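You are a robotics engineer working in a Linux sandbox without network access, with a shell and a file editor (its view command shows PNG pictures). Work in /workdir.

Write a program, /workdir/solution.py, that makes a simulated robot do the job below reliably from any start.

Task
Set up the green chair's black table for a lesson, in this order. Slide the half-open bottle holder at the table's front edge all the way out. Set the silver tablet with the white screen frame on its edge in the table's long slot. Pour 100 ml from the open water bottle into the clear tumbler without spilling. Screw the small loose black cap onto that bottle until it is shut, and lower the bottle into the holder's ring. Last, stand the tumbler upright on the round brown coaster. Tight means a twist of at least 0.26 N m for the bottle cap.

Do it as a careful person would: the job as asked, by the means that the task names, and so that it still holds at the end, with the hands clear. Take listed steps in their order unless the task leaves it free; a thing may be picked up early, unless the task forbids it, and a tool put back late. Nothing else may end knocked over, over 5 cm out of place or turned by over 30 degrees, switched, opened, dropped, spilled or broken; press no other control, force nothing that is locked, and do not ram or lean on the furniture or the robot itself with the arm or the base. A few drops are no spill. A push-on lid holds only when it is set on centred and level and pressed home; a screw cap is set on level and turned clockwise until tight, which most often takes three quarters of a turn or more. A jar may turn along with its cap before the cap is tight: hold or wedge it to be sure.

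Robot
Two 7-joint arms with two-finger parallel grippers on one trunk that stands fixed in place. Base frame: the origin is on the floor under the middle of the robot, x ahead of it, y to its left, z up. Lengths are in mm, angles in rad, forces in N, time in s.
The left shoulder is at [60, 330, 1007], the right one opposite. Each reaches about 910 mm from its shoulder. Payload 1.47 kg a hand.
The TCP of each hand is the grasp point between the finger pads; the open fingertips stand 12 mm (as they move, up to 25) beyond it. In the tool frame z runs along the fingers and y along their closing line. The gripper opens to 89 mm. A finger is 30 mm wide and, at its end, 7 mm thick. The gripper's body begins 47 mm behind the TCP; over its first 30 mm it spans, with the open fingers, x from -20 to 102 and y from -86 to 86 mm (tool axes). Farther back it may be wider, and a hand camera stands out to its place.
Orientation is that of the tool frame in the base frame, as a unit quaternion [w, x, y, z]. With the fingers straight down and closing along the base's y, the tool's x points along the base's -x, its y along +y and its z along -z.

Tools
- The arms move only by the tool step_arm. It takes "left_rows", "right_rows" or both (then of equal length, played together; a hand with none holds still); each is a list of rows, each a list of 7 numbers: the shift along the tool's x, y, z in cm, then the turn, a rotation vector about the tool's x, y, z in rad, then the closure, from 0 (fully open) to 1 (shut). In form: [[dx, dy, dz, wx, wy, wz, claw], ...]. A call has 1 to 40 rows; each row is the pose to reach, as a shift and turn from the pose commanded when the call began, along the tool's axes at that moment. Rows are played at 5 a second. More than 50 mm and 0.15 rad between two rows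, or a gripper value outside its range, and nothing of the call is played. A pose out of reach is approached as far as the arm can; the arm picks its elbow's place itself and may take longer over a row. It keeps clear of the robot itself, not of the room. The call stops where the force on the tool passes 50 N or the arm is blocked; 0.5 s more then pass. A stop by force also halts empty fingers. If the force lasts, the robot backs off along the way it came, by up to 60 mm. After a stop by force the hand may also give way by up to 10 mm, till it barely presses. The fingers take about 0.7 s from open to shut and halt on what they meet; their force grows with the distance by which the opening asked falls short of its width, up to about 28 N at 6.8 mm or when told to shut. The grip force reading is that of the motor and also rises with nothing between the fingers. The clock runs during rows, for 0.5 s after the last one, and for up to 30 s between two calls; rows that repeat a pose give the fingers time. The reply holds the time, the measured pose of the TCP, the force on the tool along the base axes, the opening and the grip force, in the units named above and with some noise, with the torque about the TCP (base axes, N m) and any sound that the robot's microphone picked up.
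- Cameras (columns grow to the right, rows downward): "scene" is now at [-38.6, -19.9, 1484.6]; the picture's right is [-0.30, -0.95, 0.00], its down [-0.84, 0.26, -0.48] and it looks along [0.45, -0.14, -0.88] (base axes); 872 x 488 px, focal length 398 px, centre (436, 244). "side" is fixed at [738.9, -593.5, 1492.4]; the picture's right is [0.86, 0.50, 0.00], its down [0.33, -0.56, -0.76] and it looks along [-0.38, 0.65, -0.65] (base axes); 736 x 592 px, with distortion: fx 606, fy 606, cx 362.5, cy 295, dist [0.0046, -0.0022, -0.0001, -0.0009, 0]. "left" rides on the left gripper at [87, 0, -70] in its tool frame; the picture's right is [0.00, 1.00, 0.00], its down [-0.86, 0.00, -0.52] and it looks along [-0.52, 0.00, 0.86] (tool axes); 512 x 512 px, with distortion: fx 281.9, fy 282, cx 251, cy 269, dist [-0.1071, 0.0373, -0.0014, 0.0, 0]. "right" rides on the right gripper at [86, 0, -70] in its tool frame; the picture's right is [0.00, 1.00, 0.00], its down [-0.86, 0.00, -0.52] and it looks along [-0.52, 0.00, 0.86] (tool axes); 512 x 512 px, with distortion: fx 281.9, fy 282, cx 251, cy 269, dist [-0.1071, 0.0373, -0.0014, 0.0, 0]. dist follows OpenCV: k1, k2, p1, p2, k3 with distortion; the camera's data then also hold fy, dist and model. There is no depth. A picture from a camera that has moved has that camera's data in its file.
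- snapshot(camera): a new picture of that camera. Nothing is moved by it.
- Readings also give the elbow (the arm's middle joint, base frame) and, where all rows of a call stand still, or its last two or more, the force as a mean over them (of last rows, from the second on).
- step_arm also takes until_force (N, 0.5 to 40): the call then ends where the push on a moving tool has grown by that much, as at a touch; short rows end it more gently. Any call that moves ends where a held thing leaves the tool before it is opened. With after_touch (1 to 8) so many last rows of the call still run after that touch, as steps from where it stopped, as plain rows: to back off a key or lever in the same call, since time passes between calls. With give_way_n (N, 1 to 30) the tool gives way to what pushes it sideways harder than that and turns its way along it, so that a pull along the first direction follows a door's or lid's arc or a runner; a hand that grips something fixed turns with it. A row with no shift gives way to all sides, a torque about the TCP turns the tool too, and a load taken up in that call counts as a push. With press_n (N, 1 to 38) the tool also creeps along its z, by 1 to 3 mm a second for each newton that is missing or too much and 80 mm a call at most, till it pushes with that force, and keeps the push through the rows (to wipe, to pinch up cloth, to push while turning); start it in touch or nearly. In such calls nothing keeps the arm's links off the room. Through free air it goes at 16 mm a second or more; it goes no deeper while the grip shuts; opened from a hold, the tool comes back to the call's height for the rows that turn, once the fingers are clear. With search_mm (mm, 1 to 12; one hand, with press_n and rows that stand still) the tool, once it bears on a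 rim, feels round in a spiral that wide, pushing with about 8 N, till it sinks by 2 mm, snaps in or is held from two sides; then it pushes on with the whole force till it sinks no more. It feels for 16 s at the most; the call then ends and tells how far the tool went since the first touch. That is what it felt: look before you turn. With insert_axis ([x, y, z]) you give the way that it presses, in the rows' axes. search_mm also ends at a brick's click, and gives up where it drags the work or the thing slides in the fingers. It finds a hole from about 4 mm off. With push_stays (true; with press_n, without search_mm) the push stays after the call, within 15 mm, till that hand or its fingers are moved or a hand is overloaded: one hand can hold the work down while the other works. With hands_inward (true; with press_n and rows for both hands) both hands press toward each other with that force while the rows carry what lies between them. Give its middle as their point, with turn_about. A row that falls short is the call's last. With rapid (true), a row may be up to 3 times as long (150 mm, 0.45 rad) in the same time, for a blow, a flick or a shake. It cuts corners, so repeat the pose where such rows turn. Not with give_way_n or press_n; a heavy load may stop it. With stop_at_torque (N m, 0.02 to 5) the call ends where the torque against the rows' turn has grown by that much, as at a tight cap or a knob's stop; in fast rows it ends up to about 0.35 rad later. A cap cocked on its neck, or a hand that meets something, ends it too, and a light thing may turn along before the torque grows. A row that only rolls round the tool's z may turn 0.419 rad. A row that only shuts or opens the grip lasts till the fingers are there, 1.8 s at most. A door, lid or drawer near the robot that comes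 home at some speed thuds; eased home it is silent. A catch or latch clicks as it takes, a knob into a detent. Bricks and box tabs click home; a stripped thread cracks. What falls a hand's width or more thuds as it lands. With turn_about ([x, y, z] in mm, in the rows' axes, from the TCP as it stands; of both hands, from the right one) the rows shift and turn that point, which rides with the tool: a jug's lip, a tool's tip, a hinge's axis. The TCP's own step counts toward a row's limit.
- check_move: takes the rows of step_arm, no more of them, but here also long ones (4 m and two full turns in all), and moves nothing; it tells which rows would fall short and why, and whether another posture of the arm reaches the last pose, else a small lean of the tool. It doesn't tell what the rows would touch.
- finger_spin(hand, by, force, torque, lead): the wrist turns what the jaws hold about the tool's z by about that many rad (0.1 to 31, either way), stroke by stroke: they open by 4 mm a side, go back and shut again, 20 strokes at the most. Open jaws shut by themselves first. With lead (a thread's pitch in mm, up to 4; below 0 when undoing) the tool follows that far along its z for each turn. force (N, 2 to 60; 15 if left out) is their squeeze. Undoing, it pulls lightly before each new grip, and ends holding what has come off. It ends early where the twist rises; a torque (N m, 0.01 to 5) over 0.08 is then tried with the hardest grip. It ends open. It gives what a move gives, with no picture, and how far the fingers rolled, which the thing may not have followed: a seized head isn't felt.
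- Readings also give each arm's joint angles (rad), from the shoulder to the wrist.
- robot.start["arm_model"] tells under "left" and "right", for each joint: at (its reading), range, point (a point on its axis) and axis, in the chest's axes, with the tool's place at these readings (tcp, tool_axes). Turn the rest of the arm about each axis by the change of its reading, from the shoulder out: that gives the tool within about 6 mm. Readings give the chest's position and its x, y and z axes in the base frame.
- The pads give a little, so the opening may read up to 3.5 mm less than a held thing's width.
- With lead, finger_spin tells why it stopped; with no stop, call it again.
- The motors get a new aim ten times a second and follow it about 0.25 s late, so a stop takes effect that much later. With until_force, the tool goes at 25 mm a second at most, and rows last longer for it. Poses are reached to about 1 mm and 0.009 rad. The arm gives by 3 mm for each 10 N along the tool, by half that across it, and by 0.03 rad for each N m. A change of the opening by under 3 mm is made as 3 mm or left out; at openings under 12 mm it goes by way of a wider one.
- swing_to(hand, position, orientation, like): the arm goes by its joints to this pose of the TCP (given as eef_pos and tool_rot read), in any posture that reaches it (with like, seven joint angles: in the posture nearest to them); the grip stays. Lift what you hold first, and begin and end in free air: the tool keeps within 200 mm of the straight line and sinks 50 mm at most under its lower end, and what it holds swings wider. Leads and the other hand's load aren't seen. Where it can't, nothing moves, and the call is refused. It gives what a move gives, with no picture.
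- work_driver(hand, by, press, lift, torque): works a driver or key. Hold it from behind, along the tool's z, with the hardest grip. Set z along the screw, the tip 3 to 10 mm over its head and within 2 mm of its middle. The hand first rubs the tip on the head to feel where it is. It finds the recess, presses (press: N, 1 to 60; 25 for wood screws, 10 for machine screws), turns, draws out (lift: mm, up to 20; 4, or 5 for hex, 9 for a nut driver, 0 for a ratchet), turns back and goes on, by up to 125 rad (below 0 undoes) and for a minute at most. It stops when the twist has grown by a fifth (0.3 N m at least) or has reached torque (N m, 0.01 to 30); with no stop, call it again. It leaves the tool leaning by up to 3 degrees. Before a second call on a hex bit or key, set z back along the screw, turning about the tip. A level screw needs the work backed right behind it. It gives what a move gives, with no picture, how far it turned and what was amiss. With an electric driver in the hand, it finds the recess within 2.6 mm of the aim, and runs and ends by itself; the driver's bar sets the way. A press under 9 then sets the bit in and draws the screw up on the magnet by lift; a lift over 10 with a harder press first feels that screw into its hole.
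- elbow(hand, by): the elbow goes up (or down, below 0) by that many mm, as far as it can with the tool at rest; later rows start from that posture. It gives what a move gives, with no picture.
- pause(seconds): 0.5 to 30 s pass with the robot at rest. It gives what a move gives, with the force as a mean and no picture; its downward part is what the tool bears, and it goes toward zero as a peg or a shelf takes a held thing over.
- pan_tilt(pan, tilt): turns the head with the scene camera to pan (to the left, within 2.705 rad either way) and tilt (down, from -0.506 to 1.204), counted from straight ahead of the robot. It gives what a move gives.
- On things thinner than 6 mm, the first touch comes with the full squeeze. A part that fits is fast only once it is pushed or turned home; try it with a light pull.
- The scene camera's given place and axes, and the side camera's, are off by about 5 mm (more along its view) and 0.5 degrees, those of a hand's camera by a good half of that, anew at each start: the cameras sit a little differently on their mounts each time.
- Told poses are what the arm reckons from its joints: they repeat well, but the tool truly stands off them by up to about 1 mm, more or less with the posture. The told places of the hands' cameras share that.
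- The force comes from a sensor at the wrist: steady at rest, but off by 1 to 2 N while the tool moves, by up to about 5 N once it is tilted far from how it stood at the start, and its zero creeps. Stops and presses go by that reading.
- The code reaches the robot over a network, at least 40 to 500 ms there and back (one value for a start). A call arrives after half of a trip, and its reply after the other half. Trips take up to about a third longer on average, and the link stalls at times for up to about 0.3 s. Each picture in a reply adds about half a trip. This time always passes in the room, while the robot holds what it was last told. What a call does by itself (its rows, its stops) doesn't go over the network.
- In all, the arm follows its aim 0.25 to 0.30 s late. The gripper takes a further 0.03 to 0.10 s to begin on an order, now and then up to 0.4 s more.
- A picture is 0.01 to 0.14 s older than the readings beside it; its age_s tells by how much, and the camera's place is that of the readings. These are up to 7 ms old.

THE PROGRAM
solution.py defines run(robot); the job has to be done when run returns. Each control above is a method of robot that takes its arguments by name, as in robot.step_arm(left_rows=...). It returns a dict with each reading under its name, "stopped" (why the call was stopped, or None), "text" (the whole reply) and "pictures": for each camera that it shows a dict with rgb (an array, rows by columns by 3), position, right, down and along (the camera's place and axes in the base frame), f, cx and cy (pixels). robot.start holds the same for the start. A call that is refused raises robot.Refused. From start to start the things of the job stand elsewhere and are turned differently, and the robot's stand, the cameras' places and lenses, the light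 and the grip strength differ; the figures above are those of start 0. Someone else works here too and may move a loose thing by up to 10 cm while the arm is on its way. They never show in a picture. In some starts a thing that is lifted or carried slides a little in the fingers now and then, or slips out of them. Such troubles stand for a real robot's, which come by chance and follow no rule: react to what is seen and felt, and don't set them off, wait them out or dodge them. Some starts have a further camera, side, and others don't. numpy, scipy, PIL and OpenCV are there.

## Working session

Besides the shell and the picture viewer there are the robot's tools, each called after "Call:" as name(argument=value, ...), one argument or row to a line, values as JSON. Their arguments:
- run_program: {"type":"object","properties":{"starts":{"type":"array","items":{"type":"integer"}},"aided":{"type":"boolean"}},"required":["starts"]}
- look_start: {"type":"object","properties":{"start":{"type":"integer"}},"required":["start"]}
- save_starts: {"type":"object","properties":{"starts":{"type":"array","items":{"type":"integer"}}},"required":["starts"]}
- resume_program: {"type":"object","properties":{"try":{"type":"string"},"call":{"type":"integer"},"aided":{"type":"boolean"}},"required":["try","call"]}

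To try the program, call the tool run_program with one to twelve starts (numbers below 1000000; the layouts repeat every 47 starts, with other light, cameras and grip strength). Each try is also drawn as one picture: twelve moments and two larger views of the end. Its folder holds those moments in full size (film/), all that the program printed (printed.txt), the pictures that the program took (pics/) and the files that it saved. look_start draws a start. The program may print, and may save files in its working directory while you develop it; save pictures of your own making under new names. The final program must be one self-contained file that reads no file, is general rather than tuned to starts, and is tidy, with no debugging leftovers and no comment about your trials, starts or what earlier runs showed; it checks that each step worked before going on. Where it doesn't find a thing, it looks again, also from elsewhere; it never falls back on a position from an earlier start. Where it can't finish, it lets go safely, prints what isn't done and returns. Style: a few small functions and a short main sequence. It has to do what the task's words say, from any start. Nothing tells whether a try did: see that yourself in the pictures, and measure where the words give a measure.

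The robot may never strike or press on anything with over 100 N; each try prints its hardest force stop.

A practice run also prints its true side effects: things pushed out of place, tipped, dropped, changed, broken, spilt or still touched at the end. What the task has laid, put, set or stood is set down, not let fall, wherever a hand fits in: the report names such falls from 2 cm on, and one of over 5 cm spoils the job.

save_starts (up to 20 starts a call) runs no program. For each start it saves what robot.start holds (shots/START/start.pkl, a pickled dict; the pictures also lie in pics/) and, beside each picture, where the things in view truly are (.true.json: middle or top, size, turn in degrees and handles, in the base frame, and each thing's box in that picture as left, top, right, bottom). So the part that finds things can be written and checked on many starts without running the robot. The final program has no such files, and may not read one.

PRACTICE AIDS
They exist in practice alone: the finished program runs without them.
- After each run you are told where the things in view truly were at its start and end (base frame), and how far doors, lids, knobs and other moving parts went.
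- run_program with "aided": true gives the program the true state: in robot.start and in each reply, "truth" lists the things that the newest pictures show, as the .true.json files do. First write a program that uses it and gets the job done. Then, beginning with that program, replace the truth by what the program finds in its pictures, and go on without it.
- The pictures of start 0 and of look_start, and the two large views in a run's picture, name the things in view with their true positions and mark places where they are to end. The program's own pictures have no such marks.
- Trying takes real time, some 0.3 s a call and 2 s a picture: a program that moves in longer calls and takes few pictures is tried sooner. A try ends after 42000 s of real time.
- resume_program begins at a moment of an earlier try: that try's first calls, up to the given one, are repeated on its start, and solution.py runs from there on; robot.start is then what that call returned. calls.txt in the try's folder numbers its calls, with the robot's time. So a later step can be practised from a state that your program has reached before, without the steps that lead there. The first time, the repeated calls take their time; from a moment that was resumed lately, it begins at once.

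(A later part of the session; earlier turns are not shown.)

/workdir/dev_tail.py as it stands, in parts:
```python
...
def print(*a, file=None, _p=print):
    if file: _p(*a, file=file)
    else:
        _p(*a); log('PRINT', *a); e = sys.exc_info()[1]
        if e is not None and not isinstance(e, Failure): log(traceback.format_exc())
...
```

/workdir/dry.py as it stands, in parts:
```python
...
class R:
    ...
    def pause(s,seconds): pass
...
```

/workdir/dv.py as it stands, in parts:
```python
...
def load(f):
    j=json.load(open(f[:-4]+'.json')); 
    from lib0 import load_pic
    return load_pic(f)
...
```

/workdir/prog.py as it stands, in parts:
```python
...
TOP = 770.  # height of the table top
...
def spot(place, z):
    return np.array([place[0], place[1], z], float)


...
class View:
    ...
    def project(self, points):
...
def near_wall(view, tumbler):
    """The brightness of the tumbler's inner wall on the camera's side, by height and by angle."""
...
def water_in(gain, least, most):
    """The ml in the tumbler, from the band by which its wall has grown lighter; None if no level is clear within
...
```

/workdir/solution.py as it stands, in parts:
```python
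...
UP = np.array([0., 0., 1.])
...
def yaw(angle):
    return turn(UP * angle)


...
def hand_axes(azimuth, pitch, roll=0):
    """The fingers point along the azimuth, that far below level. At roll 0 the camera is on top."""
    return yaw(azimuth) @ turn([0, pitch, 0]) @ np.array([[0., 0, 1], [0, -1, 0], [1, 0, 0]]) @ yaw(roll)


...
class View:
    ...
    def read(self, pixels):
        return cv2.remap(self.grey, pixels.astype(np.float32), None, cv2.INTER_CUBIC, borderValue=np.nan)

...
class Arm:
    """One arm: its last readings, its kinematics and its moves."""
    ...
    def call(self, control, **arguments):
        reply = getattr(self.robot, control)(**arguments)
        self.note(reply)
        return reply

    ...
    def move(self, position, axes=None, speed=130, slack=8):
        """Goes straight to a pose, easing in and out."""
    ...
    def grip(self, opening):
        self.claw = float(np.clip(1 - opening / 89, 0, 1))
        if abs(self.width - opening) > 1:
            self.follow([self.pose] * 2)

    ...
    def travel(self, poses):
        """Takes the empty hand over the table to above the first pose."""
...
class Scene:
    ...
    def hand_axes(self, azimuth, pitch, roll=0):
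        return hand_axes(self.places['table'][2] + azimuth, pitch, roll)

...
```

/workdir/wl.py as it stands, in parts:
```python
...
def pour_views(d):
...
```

Call:
run_program(
  starts=[40,41,42,43,44,45,46,340,341,342],
)

```text
start 40: the program ran to its end; ended at 564 s after 323 calls; force stops 0; side effects: none; picture: runs/046_start40/film.png
truly, at the start (base frame, mm): green chair bottle holder middle [351.0, 164.0, 759.0], slid to 60.0 (shut 0.0, open 102.0); tablet middle [502.0, -170.0, 775.0], turned -180.0 degrees; green chair tablet slot top [365.0, -85.0, 757.0], turned -89.0 degrees; water bottle middle [577.0, 62.0, 857.0], turned 33.0 degrees; tumbler middle [690.0, 22.0, 816.0], turned 68.0 degrees; green chair bottle holder ring top [326.0, 163.0, 710.0], turned -89.0 degrees; coaster middle [669.0, -196.0, 773.0], turned -2.0 degrees; bottle cap middle [520.0, 150.0, 777.0], turned -90.0 degrees
truly, at the end (base frame, mm): green chair bottle holder middle [309.0, 163.0, 759.0], slid to 102.0 (shut 0.0, open 102.0); tablet middle [367.0, -130.0, 826.0], turned -8.0 degrees; green chair tablet slot top [365.0, -85.0, 757.0], turned -89.0 degrees; water bottle middle [284.0, 165.0, 797.0], turned 170.0 degrees; tumbler middle [668.0, -192.0, 822.0], turned 62.0 degrees; green chair bottle holder ring top [284.0, 162.0, 710.0], turned -89.0 degrees; coaster middle [668.0, -198.0, 773.0], turned -2.0 degrees; bottle cap middle [284.0, 165.0, 880.0], turned -176.0 degrees
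truly, parts that move: green chair bottle holder slides from 0 (shut) to 102 (open) mm: 60 at the start, 60 to 102 on the way, 102 at the end; green chair table turns from 0 (shut) to 268 (open) degrees: -0 at the start, -0 to -0 on the way, -0 at the end; green chair table bracket turns from 0 (shut) to -100 (open) degrees: 0 at the start, 0 to 0 on the way, 0 at the end; green chair holder stirrup turns from -90 (shut) to 0 (open) degrees: -37.1 at the start, -37.1 to 0 on the way, -0 at the end; silver tablet power button slides from 0 (shut) to 0 (open) mm: -0 at the start, -0 to -0 on the way, -0 at the end; green chair swing arm turns from 0 (shut) to -75 (open) degrees: 0 at the start, 0 to 0 on the way, 0 at the end
The table is set up, with about 100 ml in the tumbler.

start 41: the program ran to its end; ended at 624 s after 323 calls; force stops 0; side effects: none; picture: runs/046_start41/film.png
truly, at the start (base frame, mm): green chair bottle holder middle [351.0, 164.0, 759.0], slid to 60.0 (shut 0.0, open 102.0); tablet middle [502.0, -170.0, 775.0], turned -180.0 degrees; green chair tablet slot top [365.0, -85.0, 757.0], turned -89.0 degrees; water bottle middle [547.0, 34.0, 857.0], turned 153.0 degrees; tumbler middle [689.0, 157.0, 816.0], turned -134.0 degrees; green chair bottle holder ring top [326.0, 163.0, 710.0], turned -89.0 degrees; coaster middle [697.0, -119.0, 773.0], turned -172.0 degrees; green chair table middle [548.0, -21.0, 761.0], turned to -0.0 degrees (shut 0.0, open 268.0)
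truly, at the end (base frame, mm): green chair bottle holder middle [309.0, 163.0, 759.0], slid to 101.8 (shut 0.0, open 102.0); tablet middle [369.0, -128.0, 826.0], turned -10.0 degrees; green chair tablet slot top [365.0, -85.0, 757.0], turned -89.0 degrees; water bottle middle [286.0, 165.0, 797.0], turned -83.0 degrees; tumbler middle [697.0, -117.0, 822.0], turned -139.0 degrees; green chair bottle holder ring top [285.0, 162.0, 710.0], turned -89.0 degrees; coaster middle [697.0, -120.0, 773.0], turned -173.0 degrees; bottle cap middle [286.0, 165.0, 880.0], turned 178.0 degrees
truly, parts that move: green chair bottle holder slides from 0 (shut) to 102 (open) mm: 60 at the start, 60 to 102 on the way, 101.8 at the end; green chair table turns from 0 (shut) to 268 (open) degrees: -0 at the start, -0 to -0 on the way, -0 at the end; green chair table bracket turns from 0 (shut) to -100 (open) degrees: 0 at the start, 0 to 0 on the way, 0 at the end; green chair holder stirrup turns from -90 (shut) to 0 (open) degrees: -37.1 at the start, -37.1 to 0 on the way, -0.2 at the end; silver tablet power button slides from 0 (shut) to 0 (open) mm: -0 at the start, -0 to -0 on the way, -0 at the end; green chair swing arm turns from 0 (shut) to -75 (open) degrees: 0 at the start, 0 to 0 on the way, 0 at the end
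The table is set up, with about 103 ml in the tumbler.

start 42: the program ran to its end; ended at 610 s after 311 calls; force stops 0; side effects: none; picture: runs/046_start42/film.png
truly, at the start (base frame, mm): green chair bottle holder middle [351.0, 164.0, 759.0], slid to 60.0 (shut 0.0, open 102.0); tablet middle [502.0, -170.0, 775.0], turned -179.0 degrees; green chair tablet slot top [365.0, -85.0, 757.0], turned -89.0 degrees; water bottle middle [532.0, 43.0, 857.0], turned 120.0 degrees; tumbler middle [659.0, 67.0, 816.0], turned 35.0 degrees; green chair bottle holder ring top [326.0, 163.0, 710.0], turned -89.0 degrees; coaster middle [629.0, -132.0, 773.0], turned 0.0 degrees; bottle cap middle [520.0, 150.0, 777.0], turned -90.0 degrees; green chair holder stirrup middle [344.0, 164.0, 724.0], turned to -37.1 degrees (shut -90.0, open 0.0)
truly, at the end (base frame, mm): green chair bottle holder middle [309.0, 163.0, 759.0], slid to 102.0 (shut 0.0, open 102.0); tablet middle [366.0, -130.0, 826.0], turned -9.0 degrees; green chair tablet slot top [365.0, -85.0, 757.0], turned -89.0 degrees; water bottle middle [283.0, 161.0, 797.0], turned -127.0 degrees; tumbler middle [626.0, -128.0, 822.0], turned 34.0 degrees; green chair bottle holder ring top [284.0, 162.0, 710.0], turned -89.0 degrees; coaster middle [629.0, -132.0, 773.0], turned 0.0 degrees; bottle cap middle [283.0, 161.0, 880.0], turned 176.0 degrees
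truly, parts that move: green chair bottle holder slides from 0 (shut) to 102 (open) mm: 60 at the start, 60 to 102 on the way, 102 at the end; green chair holder stirrup turns from -90 (shut) to 0 (open) degrees: -37.1 at the start, -37.1 to 0 on the way, -0 at the end; green chair table turns from 0 (shut) to 268 (open) degrees: -0 at the start, -0 to -0 on the way, -0 at the end; green chair table bracket turns from 0 (shut) to -100 (open) degrees: 0 at the start, 0 to 0 on the way, 0 at the end; silver tablet power button slides from 0 (shut) to 0 (open) mm: -0 at the start, -0 to -0 on the way, -0 at the end; silver tablet volume down button slides from 0 (shut) to 0 (open) mm: -0 at the start, -0 to -0 on the way, -0 at the end
The table is set up, with about 98 ml in the tumbler.

start 43: the program ran to its end; ended at 666 s after 384 calls; force stops 0; side effects: none; picture: runs/046_start43/film.png
truly, at the start (base frame, mm): green chair bottle holder middle [401.0, 164.0, 759.0], slid to 60.0 (shut 0.0, open 102.0); tablet middle [550.0, -170.0, 775.0], turned -179.0 degrees; green chair tablet slot top [414.0, -85.0, 757.0], turned -89.0 degrees; water bottle middle [596.0, 44.0, 857.0], turned -98.0 degrees; tumbler middle [497.0, 41.0, 816.0], turned 7.0 degrees; green chair bottle holder ring top [376.0, 164.0, 710.0], turned -89.0 degrees; coaster middle [695.0, -234.0, 773.0], turned -147.0 degrees; green chair holder stirrup middle [394.0, 164.0, 724.0], turned to -37.1 degrees (shut -90.0, open 0.0); bottle cap middle [570.0, 150.0, 777.0], turned -90.0 degrees
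truly, at the end (base frame, mm): green chair bottle holder middle [359.0, 162.0, 759.0], slid to 102.0 (shut 0.0, open 102.0); tablet middle [418.0, -131.0, 826.0], turned -8.0 degrees; green chair tablet slot top [415.0, -86.0, 757.0], turned -88.0 degrees; water bottle middle [332.0, 159.0, 797.0], turned 19.0 degrees; tumbler middle [694.0, -227.0, 822.0], turned 5.0 degrees; green chair bottle holder ring top [334.0, 162.0, 710.0], turned -88.0 degrees; coaster middle [696.0, -234.0, 773.0], turned -147.0 degrees; bottle cap middle [332.0, 159.0, 880.0], turned -104.0 degrees
truly, parts that move: green chair bottle holder slides from 0 (shut) to 102 (open) mm: 60 at the start, 60 to 102 on the way, 102 at the end; green chair holder stirrup turns from -90 (shut) to 0 (open) degrees: -37.1 at the start, -37.1 to 0 on the way, -0 at the end; green chair table turns from 0 (shut) to 268 (open) degrees: -0 at the start, -0 to -0 on the way, -0 at the end; silver tablet power button slides from 0 (shut) to 0 (open) mm: -0 at the start, -0 to -0 on the way, -0 at the end; silver tablet volume down button slides from 0 (shut) to 0 (open) mm: -0 at the start, -0 to -0 on the way, -0 at the end; silver tablet volume up button slides from 0 (shut) to 0 (open) mm: -0 at the start, -0 to -0 on the way, -0 at the end; green chair swing arm turns from 0 (shut) to -75 (open) degrees: 0.1 at the start, 0.1 to 0.1 on the way, 0.1 at the end; green chair table bracket turns from 0 (shut) to -100 (open) degrees: 0 at the start, 0 to 0 on the way, 0 at the end
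Could not stand the tumbler on the coaster: the tumbler has slid down.
The table is set up, with about 101 ml in the tumbler.

start 44: the program ran to its end; ended at 579 s after 334 calls; force stops 0; side effects: none; picture: runs/046_start44/film.png
truly, at the start (base frame, mm): green chair bottle holder middle [351.0, 214.0, 759.0], slid to 60.0 (shut 0.0, open 102.0); tablet middle [500.0, -120.0, 775.0], turned -179.0 degrees; green chair tablet slot top [364.0, -35.0, 757.0], turned -89.0 degrees; water bottle middle [529.0, 55.0, 857.0], turned -90.0 degrees; tumbler middle [607.0, 153.0, 816.0], turned 73.0 degrees; green chair bottle holder ring top [326.0, 214.0, 710.0], turned -89.0 degrees; coaster middle [661.0, -163.0, 773.0], turned -178.0 degrees; green chair table middle [548.0, 29.0, 761.0], turned to -0.0 degrees (shut 0.0, open 268.0)
truly, at the end (base frame, mm): green chair bottle holder middle [309.0, 213.0, 759.0], slid to 102.0 (shut 0.0, open 102.0); tablet middle [367.0, -80.0, 826.0], turned -8.0 degrees; green chair tablet slot top [365.0, -35.0, 757.0], turned -89.0 degrees; water bottle middle [284.0, 215.0, 797.0], turned 41.0 degrees; tumbler middle [660.0, -167.0, 822.0], turned 73.0 degrees; coaster middle [662.0, -163.0, 773.0], turned -178.0 degrees; bottle cap middle [284.0, 215.0, 880.0], turned -165.0 degrees
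truly, parts that move: green chair bottle holder slides from 0 (shut) to 102 (open) mm: 60 at the start, 60 to 102 on the way, 102 at the end; green chair table turns from 0 (shut) to 268 (open) degrees: -0 at the start, -0 to -0 on the way, -0 at the end; green chair holder stirrup turns from -90 (shut) to 0 (open) degrees: -37.1 at the start, -37.1 to 0 on the way, 0 at the end; green chair table bracket turns from 0 (shut) to -100 (open) degrees: 0 at the start, 0 to 0 on the way, 0 at the end; silver tablet power button slides from 0 (shut) to 0 (open) mm: -0 at the start, -0 to -0 on the way, -0 at the end; green chair swing arm turns from 0 (shut) to -75 (open) degrees: 0 at the start, 0 to 0 on the way, 0 at the end
The table is set up, with about 98 ml in the tumbler.

start 45: the program ran to its end; ended at 545 s after 329 calls; force stops 0; side effects: none; picture: runs/046_start45/film.png
truly, at the start (base frame, mm): green chair bottle holder middle [301.0, 114.0, 759.0], slid to 60.0 (shut 0.0, open 102.0); tablet middle [450.0, -220.0, 775.0], turned -179.0 degrees; green chair tablet slot top [314.0, -135.0, 757.0], turned -89.0 degrees; water bottle middle [502.0, -30.0, 857.0], turned -114.0 degrees; tumbler middle [647.0, -24.0, 816.0], turned -127.0 degrees; green chair bottle holder ring top [276.0, 114.0, 710.0], turned -89.0 degrees; coaster middle [622.0, -175.0, 773.0], turned 151.0 degrees; bottle cap middle [470.0, 100.0, 777.0], turned -90.0 degrees; green chair table middle [498.0, -71.0, 761.0], turned to -0.0 degrees (shut 0.0, open 268.0); green chair holder stirrup middle [294.0, 114.0, 724.0], turned to -37.1 degrees (shut -90.0, open 0.0)
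truly, at the end (base frame, mm): green chair bottle holder middle [259.0, 112.0, 759.0], slid to 102.0 (shut 0.0, open 102.0); tablet middle [319.0, -179.0, 826.0], turned -10.0 degrees; green chair tablet slot top [315.0, -136.0, 757.0], turned -88.0 degrees; water bottle middle [236.0, 114.0, 797.0], turned 16.0 degrees; tumbler middle [622.0, -175.0, 822.0], turned -125.0 degrees; green chair bottle holder ring top [234.0, 112.0, 710.0], turned -88.0 degrees; coaster middle [623.0, -175.0, 773.0], turned 151.0 degrees; bottle cap middle [235.0, 114.0, 880.0], turned 178.0 degrees
truly, parts that move: green chair bottle holder slides from 0 (shut) to 102 (open) mm: 60 at the start, 60 to 102 on the way, 102 at the end; green chair table turns from 0 (shut) to 268 (open) degrees: -0 at the start, -0 to -0 on the way, -0 at the end; green chair holder stirrup turns from -90 (shut) to 0 (open) degrees: -37.1 at the start, -37.1 to 0 on the way, -0 at the end; green chair table bracket turns from 0 (shut) to -100 (open) degrees: 0 at the start, 0 to 0.1 on the way, 0.1 at the end; silver tablet power button slides from 0 (shut) to 0 (open) mm: -0 at the start, -0 to -0 on the way, -0 at the end
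The table is set up, with about 102 ml in the tumbler.

start 46: the program ran to its end; ended at 536 s after 320 calls; force stops 0; side effects: none; picture: runs/046_start46/film.png
truly, at the start (base frame, mm): green chair bottle holder middle [401.0, 164.0, 759.0], slid to 60.0 (shut 0.0, open 102.0); tablet middle [552.0, -170.0, 775.0], turned -180.0 degrees; green chair tablet slot top [415.0, -85.0, 757.0], turned -89.0 degrees; water bottle middle [563.0, 45.0, 857.0], turned -150.0 degrees; tumbler middle [720.0, 190.0, 816.0], turned 121.0 degrees; green chair bottle holder ring top [376.0, 163.0, 710.0], turned -89.0 degrees; coaster middle [710.0, -204.0, 773.0], turned -40.0 degrees; green chair holder stirrup middle [394.0, 164.0, 724.0], turned to -37.1 degrees (shut -90.0, open 0.0); bottle cap middle [570.0, 150.0, 777.0], turned -90.0 degrees; green chair table middle [598.0, -21.0, 761.0], turned to -0.0 degrees (shut 0.0, open 268.0)
truly, at the end (base frame, mm): green chair bottle holder middle [359.0, 162.0, 759.0], slid to 102.0 (shut 0.0, open 102.0); tablet middle [417.0, -131.0, 826.0], turned -8.0 degrees; green chair tablet slot top [415.0, -86.0, 757.0], turned -88.0 degrees; water bottle middle [331.0, 163.0, 797.0], turned -23.0 degrees; tumbler middle [707.0, -195.0, 822.0], turned 121.0 degrees; coaster middle [711.0, -204.0, 773.0], turned -40.0 degrees; bottle cap middle [332.0, 163.0, 880.0], turned -138.0 degrees
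truly, parts that move: green chair bottle holder slides from 0 (shut) to 102 (open) mm: 60 at the start, 60 to 102 on the way, 102 at the end; green chair holder stirrup turns from -90 (shut) to 0 (open) degrees: -37.1 at the start, -37.1 to 0 on the way, -0 at the end; green chair table turns from 0 (shut) to 268 (open) degrees: -0 at the start, -0 to -0 on the way, -0 at the end; silver tablet power button slides from 0 (shut) to 0 (open) mm: -0 at the start, -0 to -0 on the way, -0 at the end; green chair table bracket turns from 0 (shut) to -100 (open) degrees: 0 at the start, 0 to 0 on the way, 0 at the end; green chair swing arm turns from 0 (shut) to -75 (open) degrees: 0.1 at the start, 0.1 to 0.1 on the way, 0.1 at the end
The table is set up, with about 102 ml in the tumbler.

start 340: the program ran to its end; ended at 575 s after 318 calls; force stops 0; side effects: none; picture: runs/046_start340/film.png
truly, at the start (base frame, mm): green chair bottle holder middle [301.0, 114.0, 759.0], slid to 60.0 (shut 0.0, open 102.0); tablet middle [452.0, -220.0, 775.0], turned -180.0 degrees; green chair tablet slot top [315.0, -135.0, 757.0], turned -89.0 degrees; water bottle middle [487.0, -7.0, 857.0], turned 41.0 degrees; tumbler middle [639.0, 152.0, 816.0], turned 71.0 degrees; green chair bottle holder ring top [276.0, 114.0, 710.0], turned -89.0 degrees; coaster middle [597.0, -208.0, 773.0], turned -25.0 degrees; green chair table middle [498.0, -71.0, 761.0], turned to -0.0 degrees (shut 0.0, open 268.0); bottle cap middle [470.0, 100.0, 777.0], turned -90.0 degrees
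truly, at the end (base frame, mm): green chair bottle holder middle [259.0, 112.0, 759.0], slid to 102.0 (shut 0.0, open 102.0); tablet middle [320.0, -179.0, 826.0], turned -9.0 degrees; green chair tablet slot top [315.0, -136.0, 757.0], turned -88.0 degrees; water bottle middle [235.0, 114.0, 797.0], turned 155.0 degrees; tumbler middle [599.0, -205.0, 822.0], turned 72.0 degrees; green chair bottle holder ring top [234.0, 111.0, 710.0], turned -88.0 degrees; coaster middle [598.0, -208.0, 773.0], turned -25.0 degrees; bottle cap middle [235.0, 114.0, 880.0], turned -175.0 degrees
truly, parts that move: green chair bottle holder slides from 0 (shut) to 102 (open) mm: 60 at the start, 60 to 102 on the way, 102 at the end; green chair table turns from 0 (shut) to 268 (open) degrees: -0 at the start, -0 to -0 on the way, -0 at the end; green chair table bracket turns from 0 (shut) to -100 (open) degrees: 0 at the start, 0 to 0.1 on the way, 0.1 at the end; green chair holder stirrup turns from -90 (shut) to 0 (open) degrees: -37.1 at the start, -37.1 to 0 on the way, -0 at the end; silver tablet power button slides from 0 (shut) to 0 (open) mm: -0 at the start, -0 to -0 on the way, -0 at the end; green chair swing arm turns from 0 (shut) to -75 (open) degrees: 0 at the start, 0 to 0 on the way, 0 at the end; silver tablet volume down button slides from 0 (shut) to 0 (open) mm: -0 at the start, -0 to -0 on the way, -0 at the end; silver tablet volume up button slides from 0 (shut) to 0 (open) mm: -0 at the start, -0 to -0 on the way, -0 at the end
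The table is set up, with about 100 ml in the tumbler.

start 341: the program ran to its end; ended at 543 s after 315 calls; force stops 0; side effects: none; picture: runs/046_start341/film.png
truly, at the start (base frame, mm): green chair bottle holder middle [351.0, 114.0, 759.0], slid to 60.0 (shut 0.0, open 102.0); tablet middle [502.0, -220.0, 775.0], turned -180.0 degrees; green chair tablet slot top [365.0, -135.0, 757.0], turned -89.0 degrees; water bottle middle [586.0, 1.0, 857.0], turned 72.0 degrees; tumbler middle [692.0, 158.0, 816.0], turned 68.0 degrees; green chair bottle holder ring top [326.0, 113.0, 710.0], turned -89.0 degrees; coaster middle [690.0, -159.0, 773.0], turned 150.0 degrees; bottle cap middle [520.0, 100.0, 777.0], turned -90.0 degrees; green chair holder stirrup middle [344.0, 114.0, 724.0], turned to -37.1 degrees (shut -90.0, open 0.0)
truly, at the end (base frame, mm): green chair bottle holder middle [309.0, 112.0, 759.0], slid to 102.0 (shut 0.0, open 102.0); tablet middle [366.0, -182.0, 826.0], turned -10.0 degrees; green chair tablet slot top [365.0, -136.0, 757.0], turned -88.0 degrees; water bottle middle [282.0, 112.0, 797.0], turned -161.0 degrees; tumbler middle [686.0, -154.0, 822.0], turned 67.0 degrees; green chair bottle holder ring top [284.0, 111.0, 710.0], turned -88.0 degrees; coaster middle [690.0, -160.0, 773.0], turned 150.0 degrees; bottle cap middle [282.0, 112.0, 880.0], turned -179.0 degrees
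truly, parts that move: green chair bottle holder slides from 0 (shut) to 102 (open) mm: 60 at the start, 60 to 102 on the way, 102 at the end; green chair holder stirrup turns from -90 (shut) to 0 (open) degrees: -37.1 at the start, -37.1 to 0 on the way, -0 at the end; green chair table turns from 0 (shut) to 268 (open) degrees: -0 at the start, -0 to -0 on the way, -0 at the end; green chair table bracket turns from 0 (shut) to -100 (open) degrees: 0 at the start, 0 to 0.1 on the way, 0.1 at the end; silver tablet power button slides from 0 (shut) to 0 (open) mm: -0 at the start, -0 to -0 on the way, -0 at the end; green chair swing arm turns from 0 (shut) to -75 (open) degrees: 0.1 at the start, 0 to 0.1 on the way, 0 at the end
The table is set up, with about 99 ml in the tumbler.

start 342: the program ran to its end; ended at 740 s after 402 calls; force stops 0; side effects: none; picture: runs/046_start342/film.png
truly, at the start (base frame, mm): green chair bottle holder middle [301.0, 164.0, 759.0], slid to 60.0 (shut 0.0, open 102.0); tablet middle [450.0, -170.0, 775.0], turned -179.0 degrees; green chair tablet slot top [314.0, -85.0, 757.0], turned -89.0 degrees; water bottle middle [480.0, 49.0, 857.0], turned -122.0 degrees; tumbler middle [588.0, -5.0, 816.0], turned 176.0 degrees; green chair bottle holder ring top [276.0, 164.0, 710.0], turned -89.0 degrees; coaster middle [631.0, -219.0, 773.0], turned 4.0 degrees; bottle cap middle [470.0, 150.0, 777.0], turned -90.0 degrees; green chair table middle [498.0, -21.0, 761.0], turned to -0.0 degrees (shut 0.0, open 268.0); green chair holder stirrup middle [294.0, 164.0, 724.0], turned to -37.1 degrees (shut -90.0, open 0.0)
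truly, at the end (base frame, mm): green chair bottle holder middle [259.0, 163.0, 759.0], slid to 102.0 (shut 0.0, open 102.0); tablet middle [318.0, -128.0, 826.0], turned -8.0 degrees; green chair tablet slot top [315.0, -85.0, 757.0], turned -89.0 degrees; water bottle middle [234.0, 163.0, 797.0], turned 6.0 degrees; tumbler middle [630.0, -217.0, 822.0], turned 176.0 degrees; green chair bottle holder ring top [234.0, 162.0, 710.0], turned -89.0 degrees; coaster middle [632.0, -219.0, 773.0], turned 4.0 degrees; bottle cap middle [234.0, 163.0, 880.0], turned -122.0 degrees
truly, parts that move: green chair bottle holder slides from 0 (shut) to 102 (open) mm: 60 at the start, 60 to 102 on the way, 102 at the end; green chair table turns from 0 (shut) to 268 (open) degrees: -0 at the start, -0 to -0 on the way, -0 at the end; green chair holder stirrup turns from -90 (shut) to 0 (open) degrees: -37.1 at the start, -37.1 to 0 on the way, -0 at the end; silver tablet power button slides from 0 (shut) to 0 (open) mm: -0 at the start, -0 to -0 on the way, -0 at the end; green chair table bracket turns from 0 (shut) to -100 (open) degrees: 0 at the start, 0 to 0 on the way, 0 at the end
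Could not pour the water: the right hand finds no room.
The table is set up, with about 104 ml in the tumbler.
```

```bash
cd /workdir; cmp solution.py final_046.py && echo same; cat wl.py; ls runs/046_start43; ls runs/046_start43/film | head -20; for s in 40 41 42 43 44 45 46 340 341 342; do echo "$s: $(cat runs/046_start$s/printed.txt | tr '\n' '|' | cut -c1-200)"; done
```

```text
same
# offline water readings of a final-build run: pour_views(dir) -> (views, tumbler)
import glob,sys,json,numpy as np,prog,cv2
from prog import *
from lib0 import load_pic
np.set_printoptions(suppress=True,precision=1,linewidth=200)
def pour_views(d):
    fs=sorted(glob.glob(d+'/pics/*_left.png')); P=[np.array(json.load(open(f[:-4]+'.json'))['position']) for f in fs]
    groups=[]; g=[0]
    for i in range(1,len(fs)):
        if np.linalg.norm(P[i]-P[g[0]])<2: g.append(i)
        else: groups.append(g); g=[i]
    groups.append(g); g=max(groups,key=len)
    V=[View('left',load_pic(fs[i]),np.zeros(8)) for i in g]
    for v,i in zip(V,g): v.name=fs[i].split('/')[-1][:3]
    c=V[0].position+V[0].axes[:,2]*(V[0].position[2]-TOP-30)/-V[0].axes[2,2]*0
    h=V[0].axes[:,2]*[1,1,0]; h/=np.linalg.norm(h); t,s=search(V[:2],SHAPES['tumbler'],V[0].position+176*h,25,1)
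    return V,t,s
if __name__=='__main__':
    V,t,s=pour_views(glob.glob(f'runs/{sys.argv[1]}*')[0]); print(t,s,len(V)); dry=near_wall(V[1],t)
    for v in V[2:]:
        gain=near_wall(v,t)-dry; w=water_in(gain,0,300)
        if w!=0:
            st=np.median(gain[8:]-gain[:-8],1); print(v.name,w and round(w,1),np.round(st[40:240:4]).astype(int).tolist().__repr__().replace(', ',' '))
calls.txt
film
film.png
pics
printed.txt
solution.py
00_0s.png
01_39s.png
02_75s.png
03_111s.png
04_151s.png
05_209s.png
06_291s.png
07_362s.png
08_443s.png
09_543s.png
10_597s.png
11_666s.png
40: The table is set up, with about 100 ml in the tumbler.|
41: The table is set up, with about 103 ml in the tumbler.|
42: The table is set up, with about 98 ml in the tumbler.|
43: Could not stand the tumbler on the coaster: the tumbler has slid down.|The table is set up, with about 101 ml in the tumbler.|
44: The table is set up, with about 98 ml in the tumbler.|
45: The table is set up, with about 102 ml in the tumbler.|
46: The table is set up, with about 102 ml in the tumbler.|
340: The table is set up, with about 100 ml in the tumbler.|
341: The table is set up, with about 99 ml in the tumbler.|
342: Could not pour the water: the right hand finds no room.|The table is set up, with about 104 ml in the tumbler.|
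```

View /workdir/runs/046_start43/film.png

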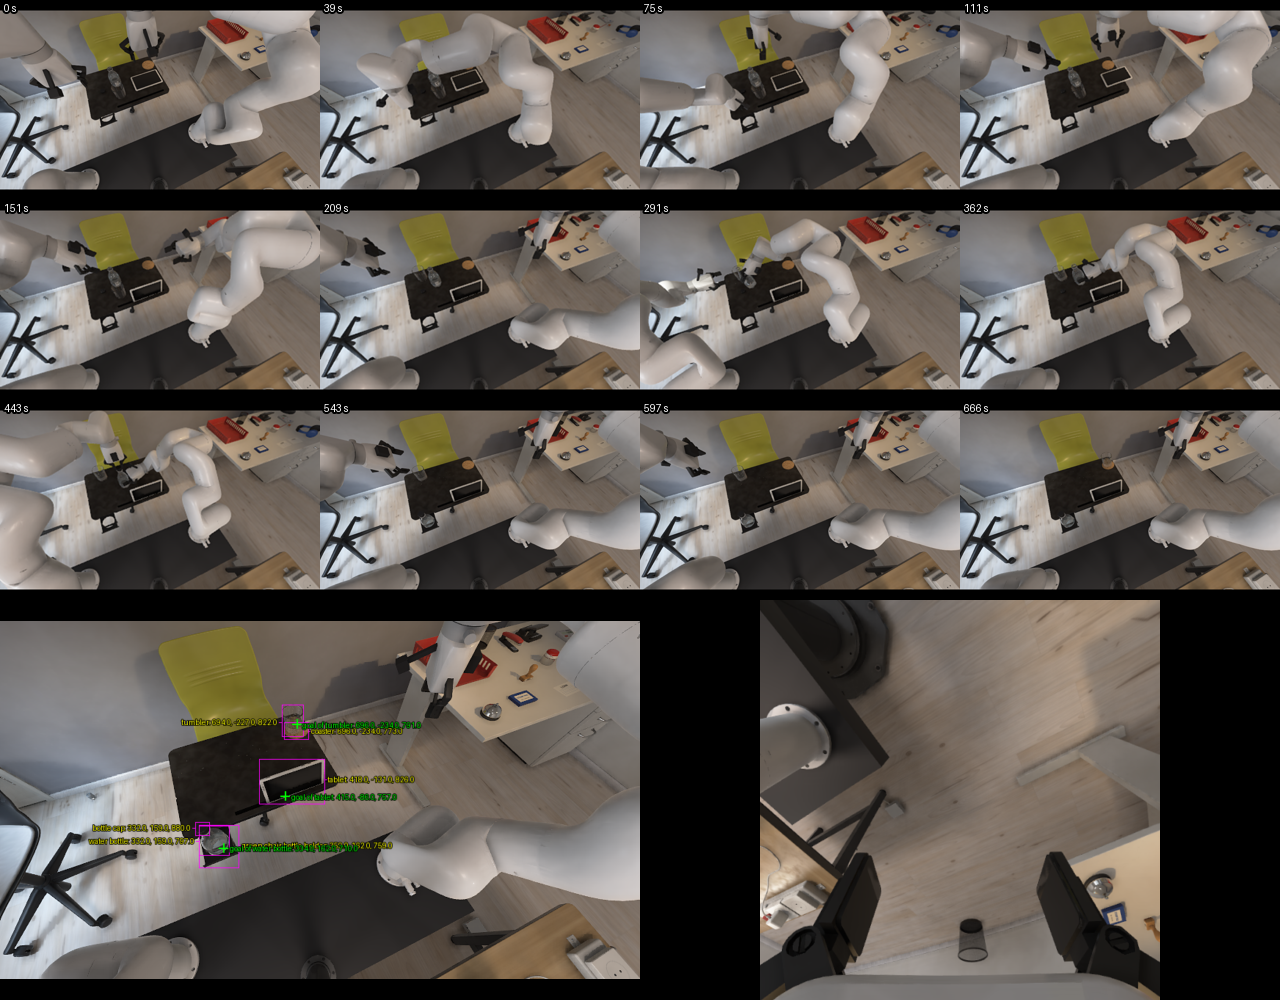

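```bash
cd /workdir && cat > chk.py <<'E'
import sys,glob,cv2,numpy as np
from wl import *
run=sys.argv[1]; ends=[]; walls=[]
for d in sorted(glob.glob(f'runs/{run}_*'),key=lambda d:int(d.split('start')[1])):
    s=d.split('start')[1]
    V,t,sc=pour_views(d); dry=near_wall(V[1],t)
    ws=[water_in(near_wall(v,t)-dry,0,300) for v in V[2:]]
    print(s,[w and round(w) for w in ws if w!=0])
    v=V[-1]; c=v.project(spot(t,TOP+40)).astype(int); im=np.ascontiguousarray(v.picture['rgb'][:,:,::-1])
    im=cv2.resize(cv2.getRectSubPix(im,(150,180),(float(c[0]),float(c[1]))),None,fx=1.7,fy=1.7,interpolation=cv2.INTER_CUBIC)
    im=(255*(im/255.)**.7).astype(np.uint8); cv2.putText(im,s,(4,16),0,.55,(0,255,255),1); walls.append(im)
    e=cv2.imread(sorted(glob.glob(d+'/film/*.png'))[-1]); h,w=e.shape[:2]
    e=cv2.resize(e[int(h*.12):int(h*.85),int(w*.18):int(w*.66)],(walls[0].shape[1],220),interpolation=cv2.INTER_AREA)
    e=(255*(e/255.)**.7).astype(np.uint8); cv2.putText(e,s,(4,16),0,.55,(0,255,255),1); ends.append(e)
def grid(L):
    L=L+[0*L[0]]*(-len(L)%5); return np.vstack([np.hstack(L[i:i+5]) for i in range(0,len(L),5)])
cv2.imwrite('v/chk.png',np.vstack([grid(ends),grid(walls)]))
E
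python chk.py 046; grep -h "finger_spin" runs/046_start*/calls.txt | cut -c1-200 | head -14
```

```text
40 [191, 29, None, 36, 35, 51, 51, 64, 62, 89, 77, 79, 90, 88, 112, 100, 100, 107, 104, 106, 107]
41 [19, 19, 19, 32, 32, 51, 50, 56, 57, 76, 77, 85, 85, 96, 96, 97, 97, 96, 98, 102, 101, 103, 103]
42 [None, 23, 24, 30, 30, 54, 42, 42, 65, 56, 56, 69, 68, 80, 81, 95, 94, 103, 103]
43 [18, 38, 39, 38, 40, 49, 49, 75, 65, 64, 74, 75, 99, 89, 88, 97, 97, 98, 99]
44 [18, 18, 28, 29, 46, 46, 69, 57, 57, 82, 69, 69, 92, 81, 81, 91, 91, 100, 99]
45 [22, 21, 32, 32, 58, 46, 46, 72, 58, 58, 85, 72, 71, 83, 83, 97, 97, 100, 100]
46 [None, 37, 37, 42, 42, 54, 52, 64, 64, 83, 83, 104, 91, 91, 91, 91, 102, 100, 110, 109]
340 [None, 38, 39, 40, 41, 62, 51, 51, 80, 69, 69, 78, 78, 94, 94, 101, 100, 104, 103]
341 [20, 36, 38, 43, 44, 67, 52, 54, 69, 70, 81, 82, 93, 94, 105, 105]
342 [21, 40, 41, 42, 43, 48, 47, 77, 64, 64, 72, 73, 73, 73, 88, 86, 87, 92, 92, 102, 99, 99]
248 439.0 s finger_spin
244 409.0 s finger_spin
330 598.0 s finger_spin
255 438.8 s finger_spin
254 483.7 s finger_spin
245 475.2 s finger_spin
280 481.3 s finger_spin
264 446.9 s finger_spin
247 409.2 s finger_spin
250 405.0 s finger_spin
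```

View /workdir/v/chk.png

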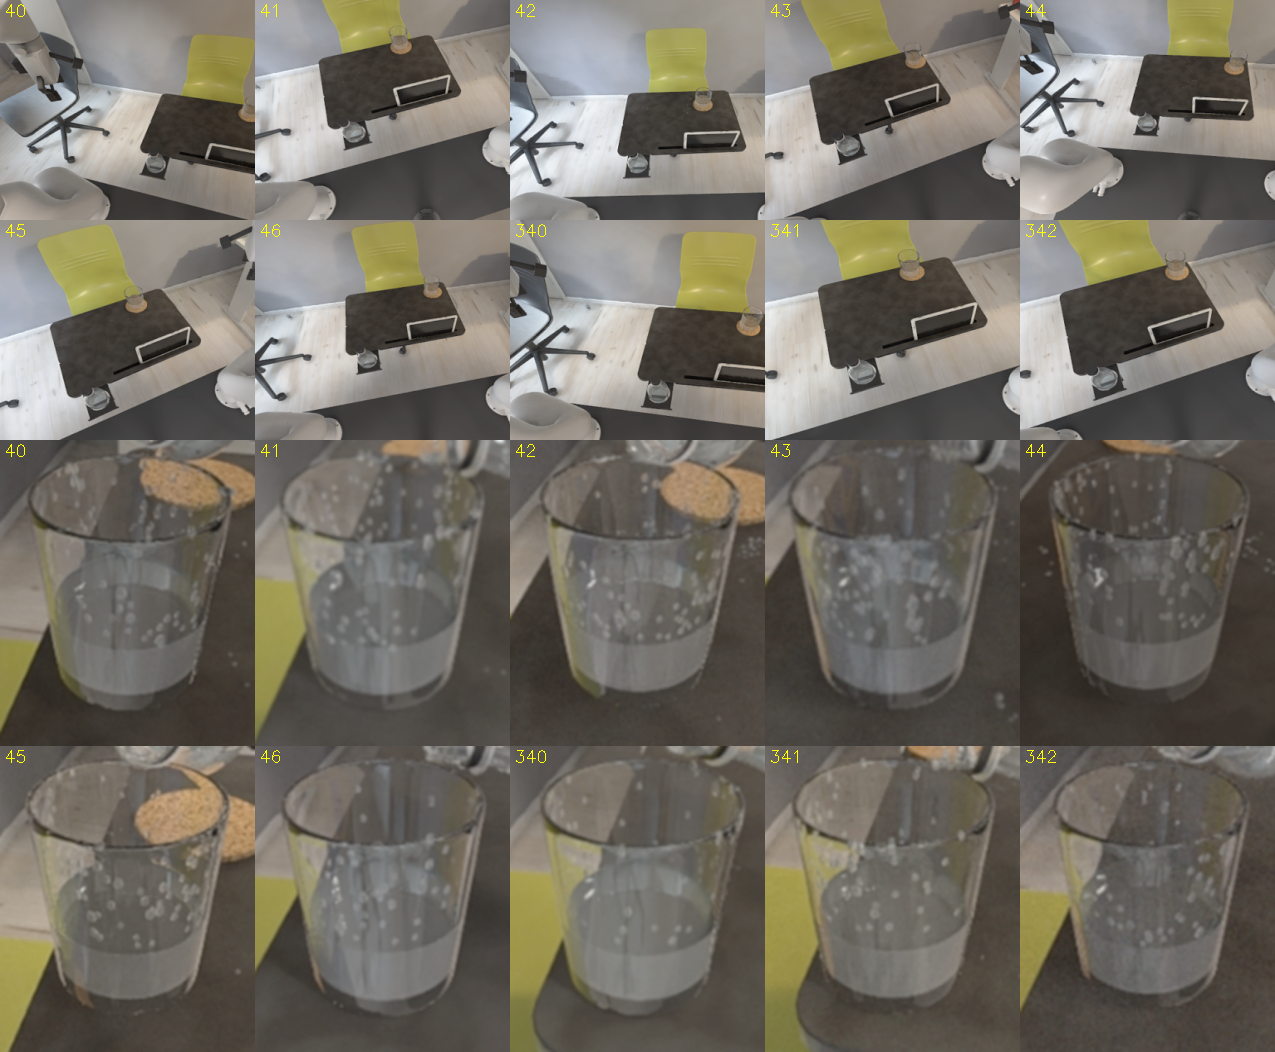

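```bash
cd /workdir && cat exp/tipout.py; for s in 40 46 342 42; do tail -2 runs/046_start$s/calls.txt; done; head -3 runs/046_start40/calls.txt
```

```text
# after the whole job: take the tumbler again and empty it (report gives the ml)
arm=scene.right; t=scene.places['tumbler']; axes=scene.hand_axes(60,20)
poses=[(spot(t,TOP+70)-b*axes[:,2],axes) for b in (120,0)]
arm.travel(poses); arm.grip(89); arm.move(*poses[0]); arm.move(*poses[1],speed=50); arm.grip(0); arm.move(arm.position+120*UP)
arm.move(arm.position,arm.axes@yaw(75)); arm.move(arm.position,arm.axes@yaw(75)); arm.call('pause',seconds=6)
322 560.3 s snapshot
323 564.3 s swing_to
319 532.1 s snapshot
320 536.0 s swing_to
401 735.2 s snapshot
402 739.4 s swing_to
310 605.2 s snapshot
311 609.7 s swing_to
1 0.1 s snapshot
2 0.4 s snapshot
3 0.6 s snapshot
```

```bash
cd /workdir && cat > exp/measure_tail.py <<'E'


def run(robot):
    import pickle
    class R:
        Refused = robot.Refused
        def __getattr__(s, n): return getattr(robot, n)
    r = R(); r.start = dict(robot.start); r.start.update(robot.pause(seconds=.5))
    r.start['arm_model'] = pickle.load(open('/workdir/shots/0/start.pkl', 'rb'))['arm_model']
    t = [x for x in robot.snapshot(camera='scene')['truth'] if x['name'] == 'tumbler'][0]
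    t = np.array(t.get('centre', t.get('top')), float)
    arm = Arm(r, 'right'); axes = hand_axes(61, 20)
    poses = [(spot(t, TOP + 70) - b * axes[:, 2], axes) for b in (120, 0)]
    arm.travel(poses); arm.grip(89); arm.move(*poses[0]); arm.move(*poses[1], speed=50); arm.grip(0); arm.move(arm.position + 120 * UP)
    arm.move(arm.position, arm.axes @ yaw(75)); arm.move(arm.position, arm.axes @ yaw(75)); arm.call('pause', seconds=6)
E
cat final_046.py exp/measure_tail.py > solution.py && python -c "compile(open('solution.py').read(),'s','exec')" && echo ok
```

```text
ok
```

Call:
resume_program(
  try="046_start46",
  call=320,
  aided=true,
)

```text
start 46: the program ran to its end; ended at 564 s after 10 calls; force stops 0; side effects: glass tipped; spilled 104 ml or g; glass is still touched; something was spilt; picture: runs/047_start46/film.png
truly, at the start (base frame, mm): green chair bottle holder middle [401.0, 164.0, 759.0], slid to 60.0 (shut 0.0, open 102.0); tablet middle [552.0, -170.0, 775.0], turned -180.0 degrees; green chair tablet slot top [415.0, -85.0, 757.0], turned -89.0 degrees; water bottle middle [563.0, 45.0, 857.0], turned -150.0 degrees; tumbler middle [720.0, 190.0, 816.0], turned 121.0 degrees; green chair bottle holder ring top [376.0, 163.0, 710.0], turned -89.0 degrees; coaster middle [710.0, -204.0, 773.0], turned -40.0 degrees; green chair holder stirrup middle [394.0, 164.0, 724.0], turned to -37.1 degrees (shut -90.0, open 0.0); bottle cap middle [570.0, 150.0, 777.0], turned -90.0 degrees; green chair table middle [598.0, -21.0, 761.0], turned to -0.0 degrees (shut 0.0, open 268.0)
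truly, at the end (base frame, mm): green chair bottle holder middle [359.0, 162.0, 759.0], slid to 102.0 (shut 0.0, open 102.0); tablet middle [417.0, -131.0, 826.0], turned -13.0 degrees; green chair tablet slot top [415.0, -86.0, 757.0], turned -88.0 degrees; water bottle middle [331.0, 163.0, 797.0], turned -23.0 degrees; tumbler middle [704.0, -180.0, 974.0], turned 5.0 degrees; coaster middle [709.0, -205.0, 773.0], turned -40.0 degrees; green chair table middle [598.0, -22.0, 761.0], turned to -0.0 degrees (shut 0.0, open 268.0); bottle cap middle [331.0, 163.0, 880.0], turned -138.0 degrees
truly, parts that move: green chair bottle holder slides from 0 (shut) to 102 (open) mm: 60 at the start, 60 to 102 on the way, 102 at the end; green chair holder stirrup turns from -90 (shut) to 0 (open) degrees: -37.1 at the start, -37.1 to 0 on the way, -0 at the end; green chair table turns from 0 (shut) to 268 (open) degrees: -0 at the start, -0 to -0 on the way, -0 at the end
```

Call:
resume_program(
  try="046_start40",
  call=323,
  aided=true,
)

```text
start 40: the program crashed; ended at 578 s after 7 calls; force stops 0; side effects: none; picture: runs/048_start40/film.png
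truly, at the start (base frame, mm): green chair bottle holder middle [351.0, 164.0, 759.0], slid to 60.0 (shut 0.0, open 102.0); tablet middle [502.0, -170.0, 775.0], turned -180.0 degrees; green chair tablet slot top [365.0, -85.0, 757.0], turned -89.0 degrees; water bottle middle [577.0, 62.0, 857.0], turned 33.0 degrees; tumbler middle [690.0, 22.0, 816.0], turned 68.0 degrees; green chair bottle holder ring top [326.0, 163.0, 710.0], turned -89.0 degrees; coaster middle [669.0, -196.0, 773.0], turned -2.0 degrees; bottle cap middle [520.0, 150.0, 777.0], turned -90.0 degrees
truly, at the end (base frame, mm): green chair bottle holder middle [309.0, 163.0, 759.0], slid to 102.0 (shut 0.0, open 102.0); tablet middle [367.0, -130.0, 826.0], turned -8.0 degrees; green chair tablet slot top [365.0, -85.0, 757.0], turned -89.0 degrees; water bottle middle [284.0, 165.0, 797.0], turned 170.0 degrees; tumbler middle [680.0, -187.0, 822.0], turned 58.0 degrees; green chair bottle holder ring top [284.0, 162.0, 710.0], turned -89.0 degrees; coaster middle [675.0, -191.0, 773.0], turned -5.0 degrees; green chair table middle [548.0, -21.0, 761.0], turned to -0.0 degrees (shut 0.0, open 268.0); bottle cap middle [284.0, 165.0, 880.0], turned -176.0 degrees; green chair table bracket middle [647.0, 157.0, 741.0], turned to 0.0 degrees (shut 0.0, open -100.0)
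truly, parts that move: green chair bottle holder slides from 0 (shut) to 102 (open) mm: 60 at the start, 60 to 102 on the way, 102 at the end; green chair table turns from 0 (shut) to 268 (open) degrees: -0 at the start, -0 to -0 on the way, -0 at the end; green chair table bracket turns from 0 (shut) to -100 (open) degrees: 0 at the start, 0 to 0 on the way, 0 at the end; green chair holder stirrup turns from -90 (shut) to 0 (open) degrees: -37.1 at the start, -37.1 to 0 on the way, -0 at the end; green chair swing arm turns from 0 (shut) to -75 (open) degrees: 0 at the start, 0 to 0 on the way, 0 at the end
Traceback (most recent call last):
  File "solution.py", line 1231, in run
    arm.travel(poses); arm.grip(89); arm.move(*poses[0]); arm.move(*poses[1], speed=50); arm.grip(0); arm.move(arm.position + 120 * UP)
                                                                                                      ~~~~~~~~^^^^^^^^^^^^^^^^^^^^^^^^^
  File "solution.py", line 376, in move
    require(not stopped, f'the {self.name} arm was stopped: {stopped}')
    ~~~~~~~^^^^^^^^^^^^^^^^^^^^^^^^^^^^^^^^^^^^^^^^^^^^^^^^^^^^^^^^^^^^
  File "solution.py", line 39, in require
    raise Failure(complaint)
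<run_path>.Failure: the right arm was stopped: stopped in row 6 (right hand): the held thing left the tool; the commanded pose is now the measured one
```

```bash
cd /workdir; tail -8 runs/048_start40/calls.txt; ls runs/048_start40/film
```

```text
323 564.3 s swing_to
324 565.5 s pause
325 565.6 s snapshot
326 568.7 s swing_to
327 571.0 s step_arm
328 574.2 s step_arm
329 576.0 s step_arm
330 577.8 s step_arm
00_0s.png
01_24s.png
02_52s.png
03_84s.png
04_108s.png
05_141s.png
06_178s.png
07_223s.png
08_277s.png
09_368s.png
10_488s.png
11_578s.png
```

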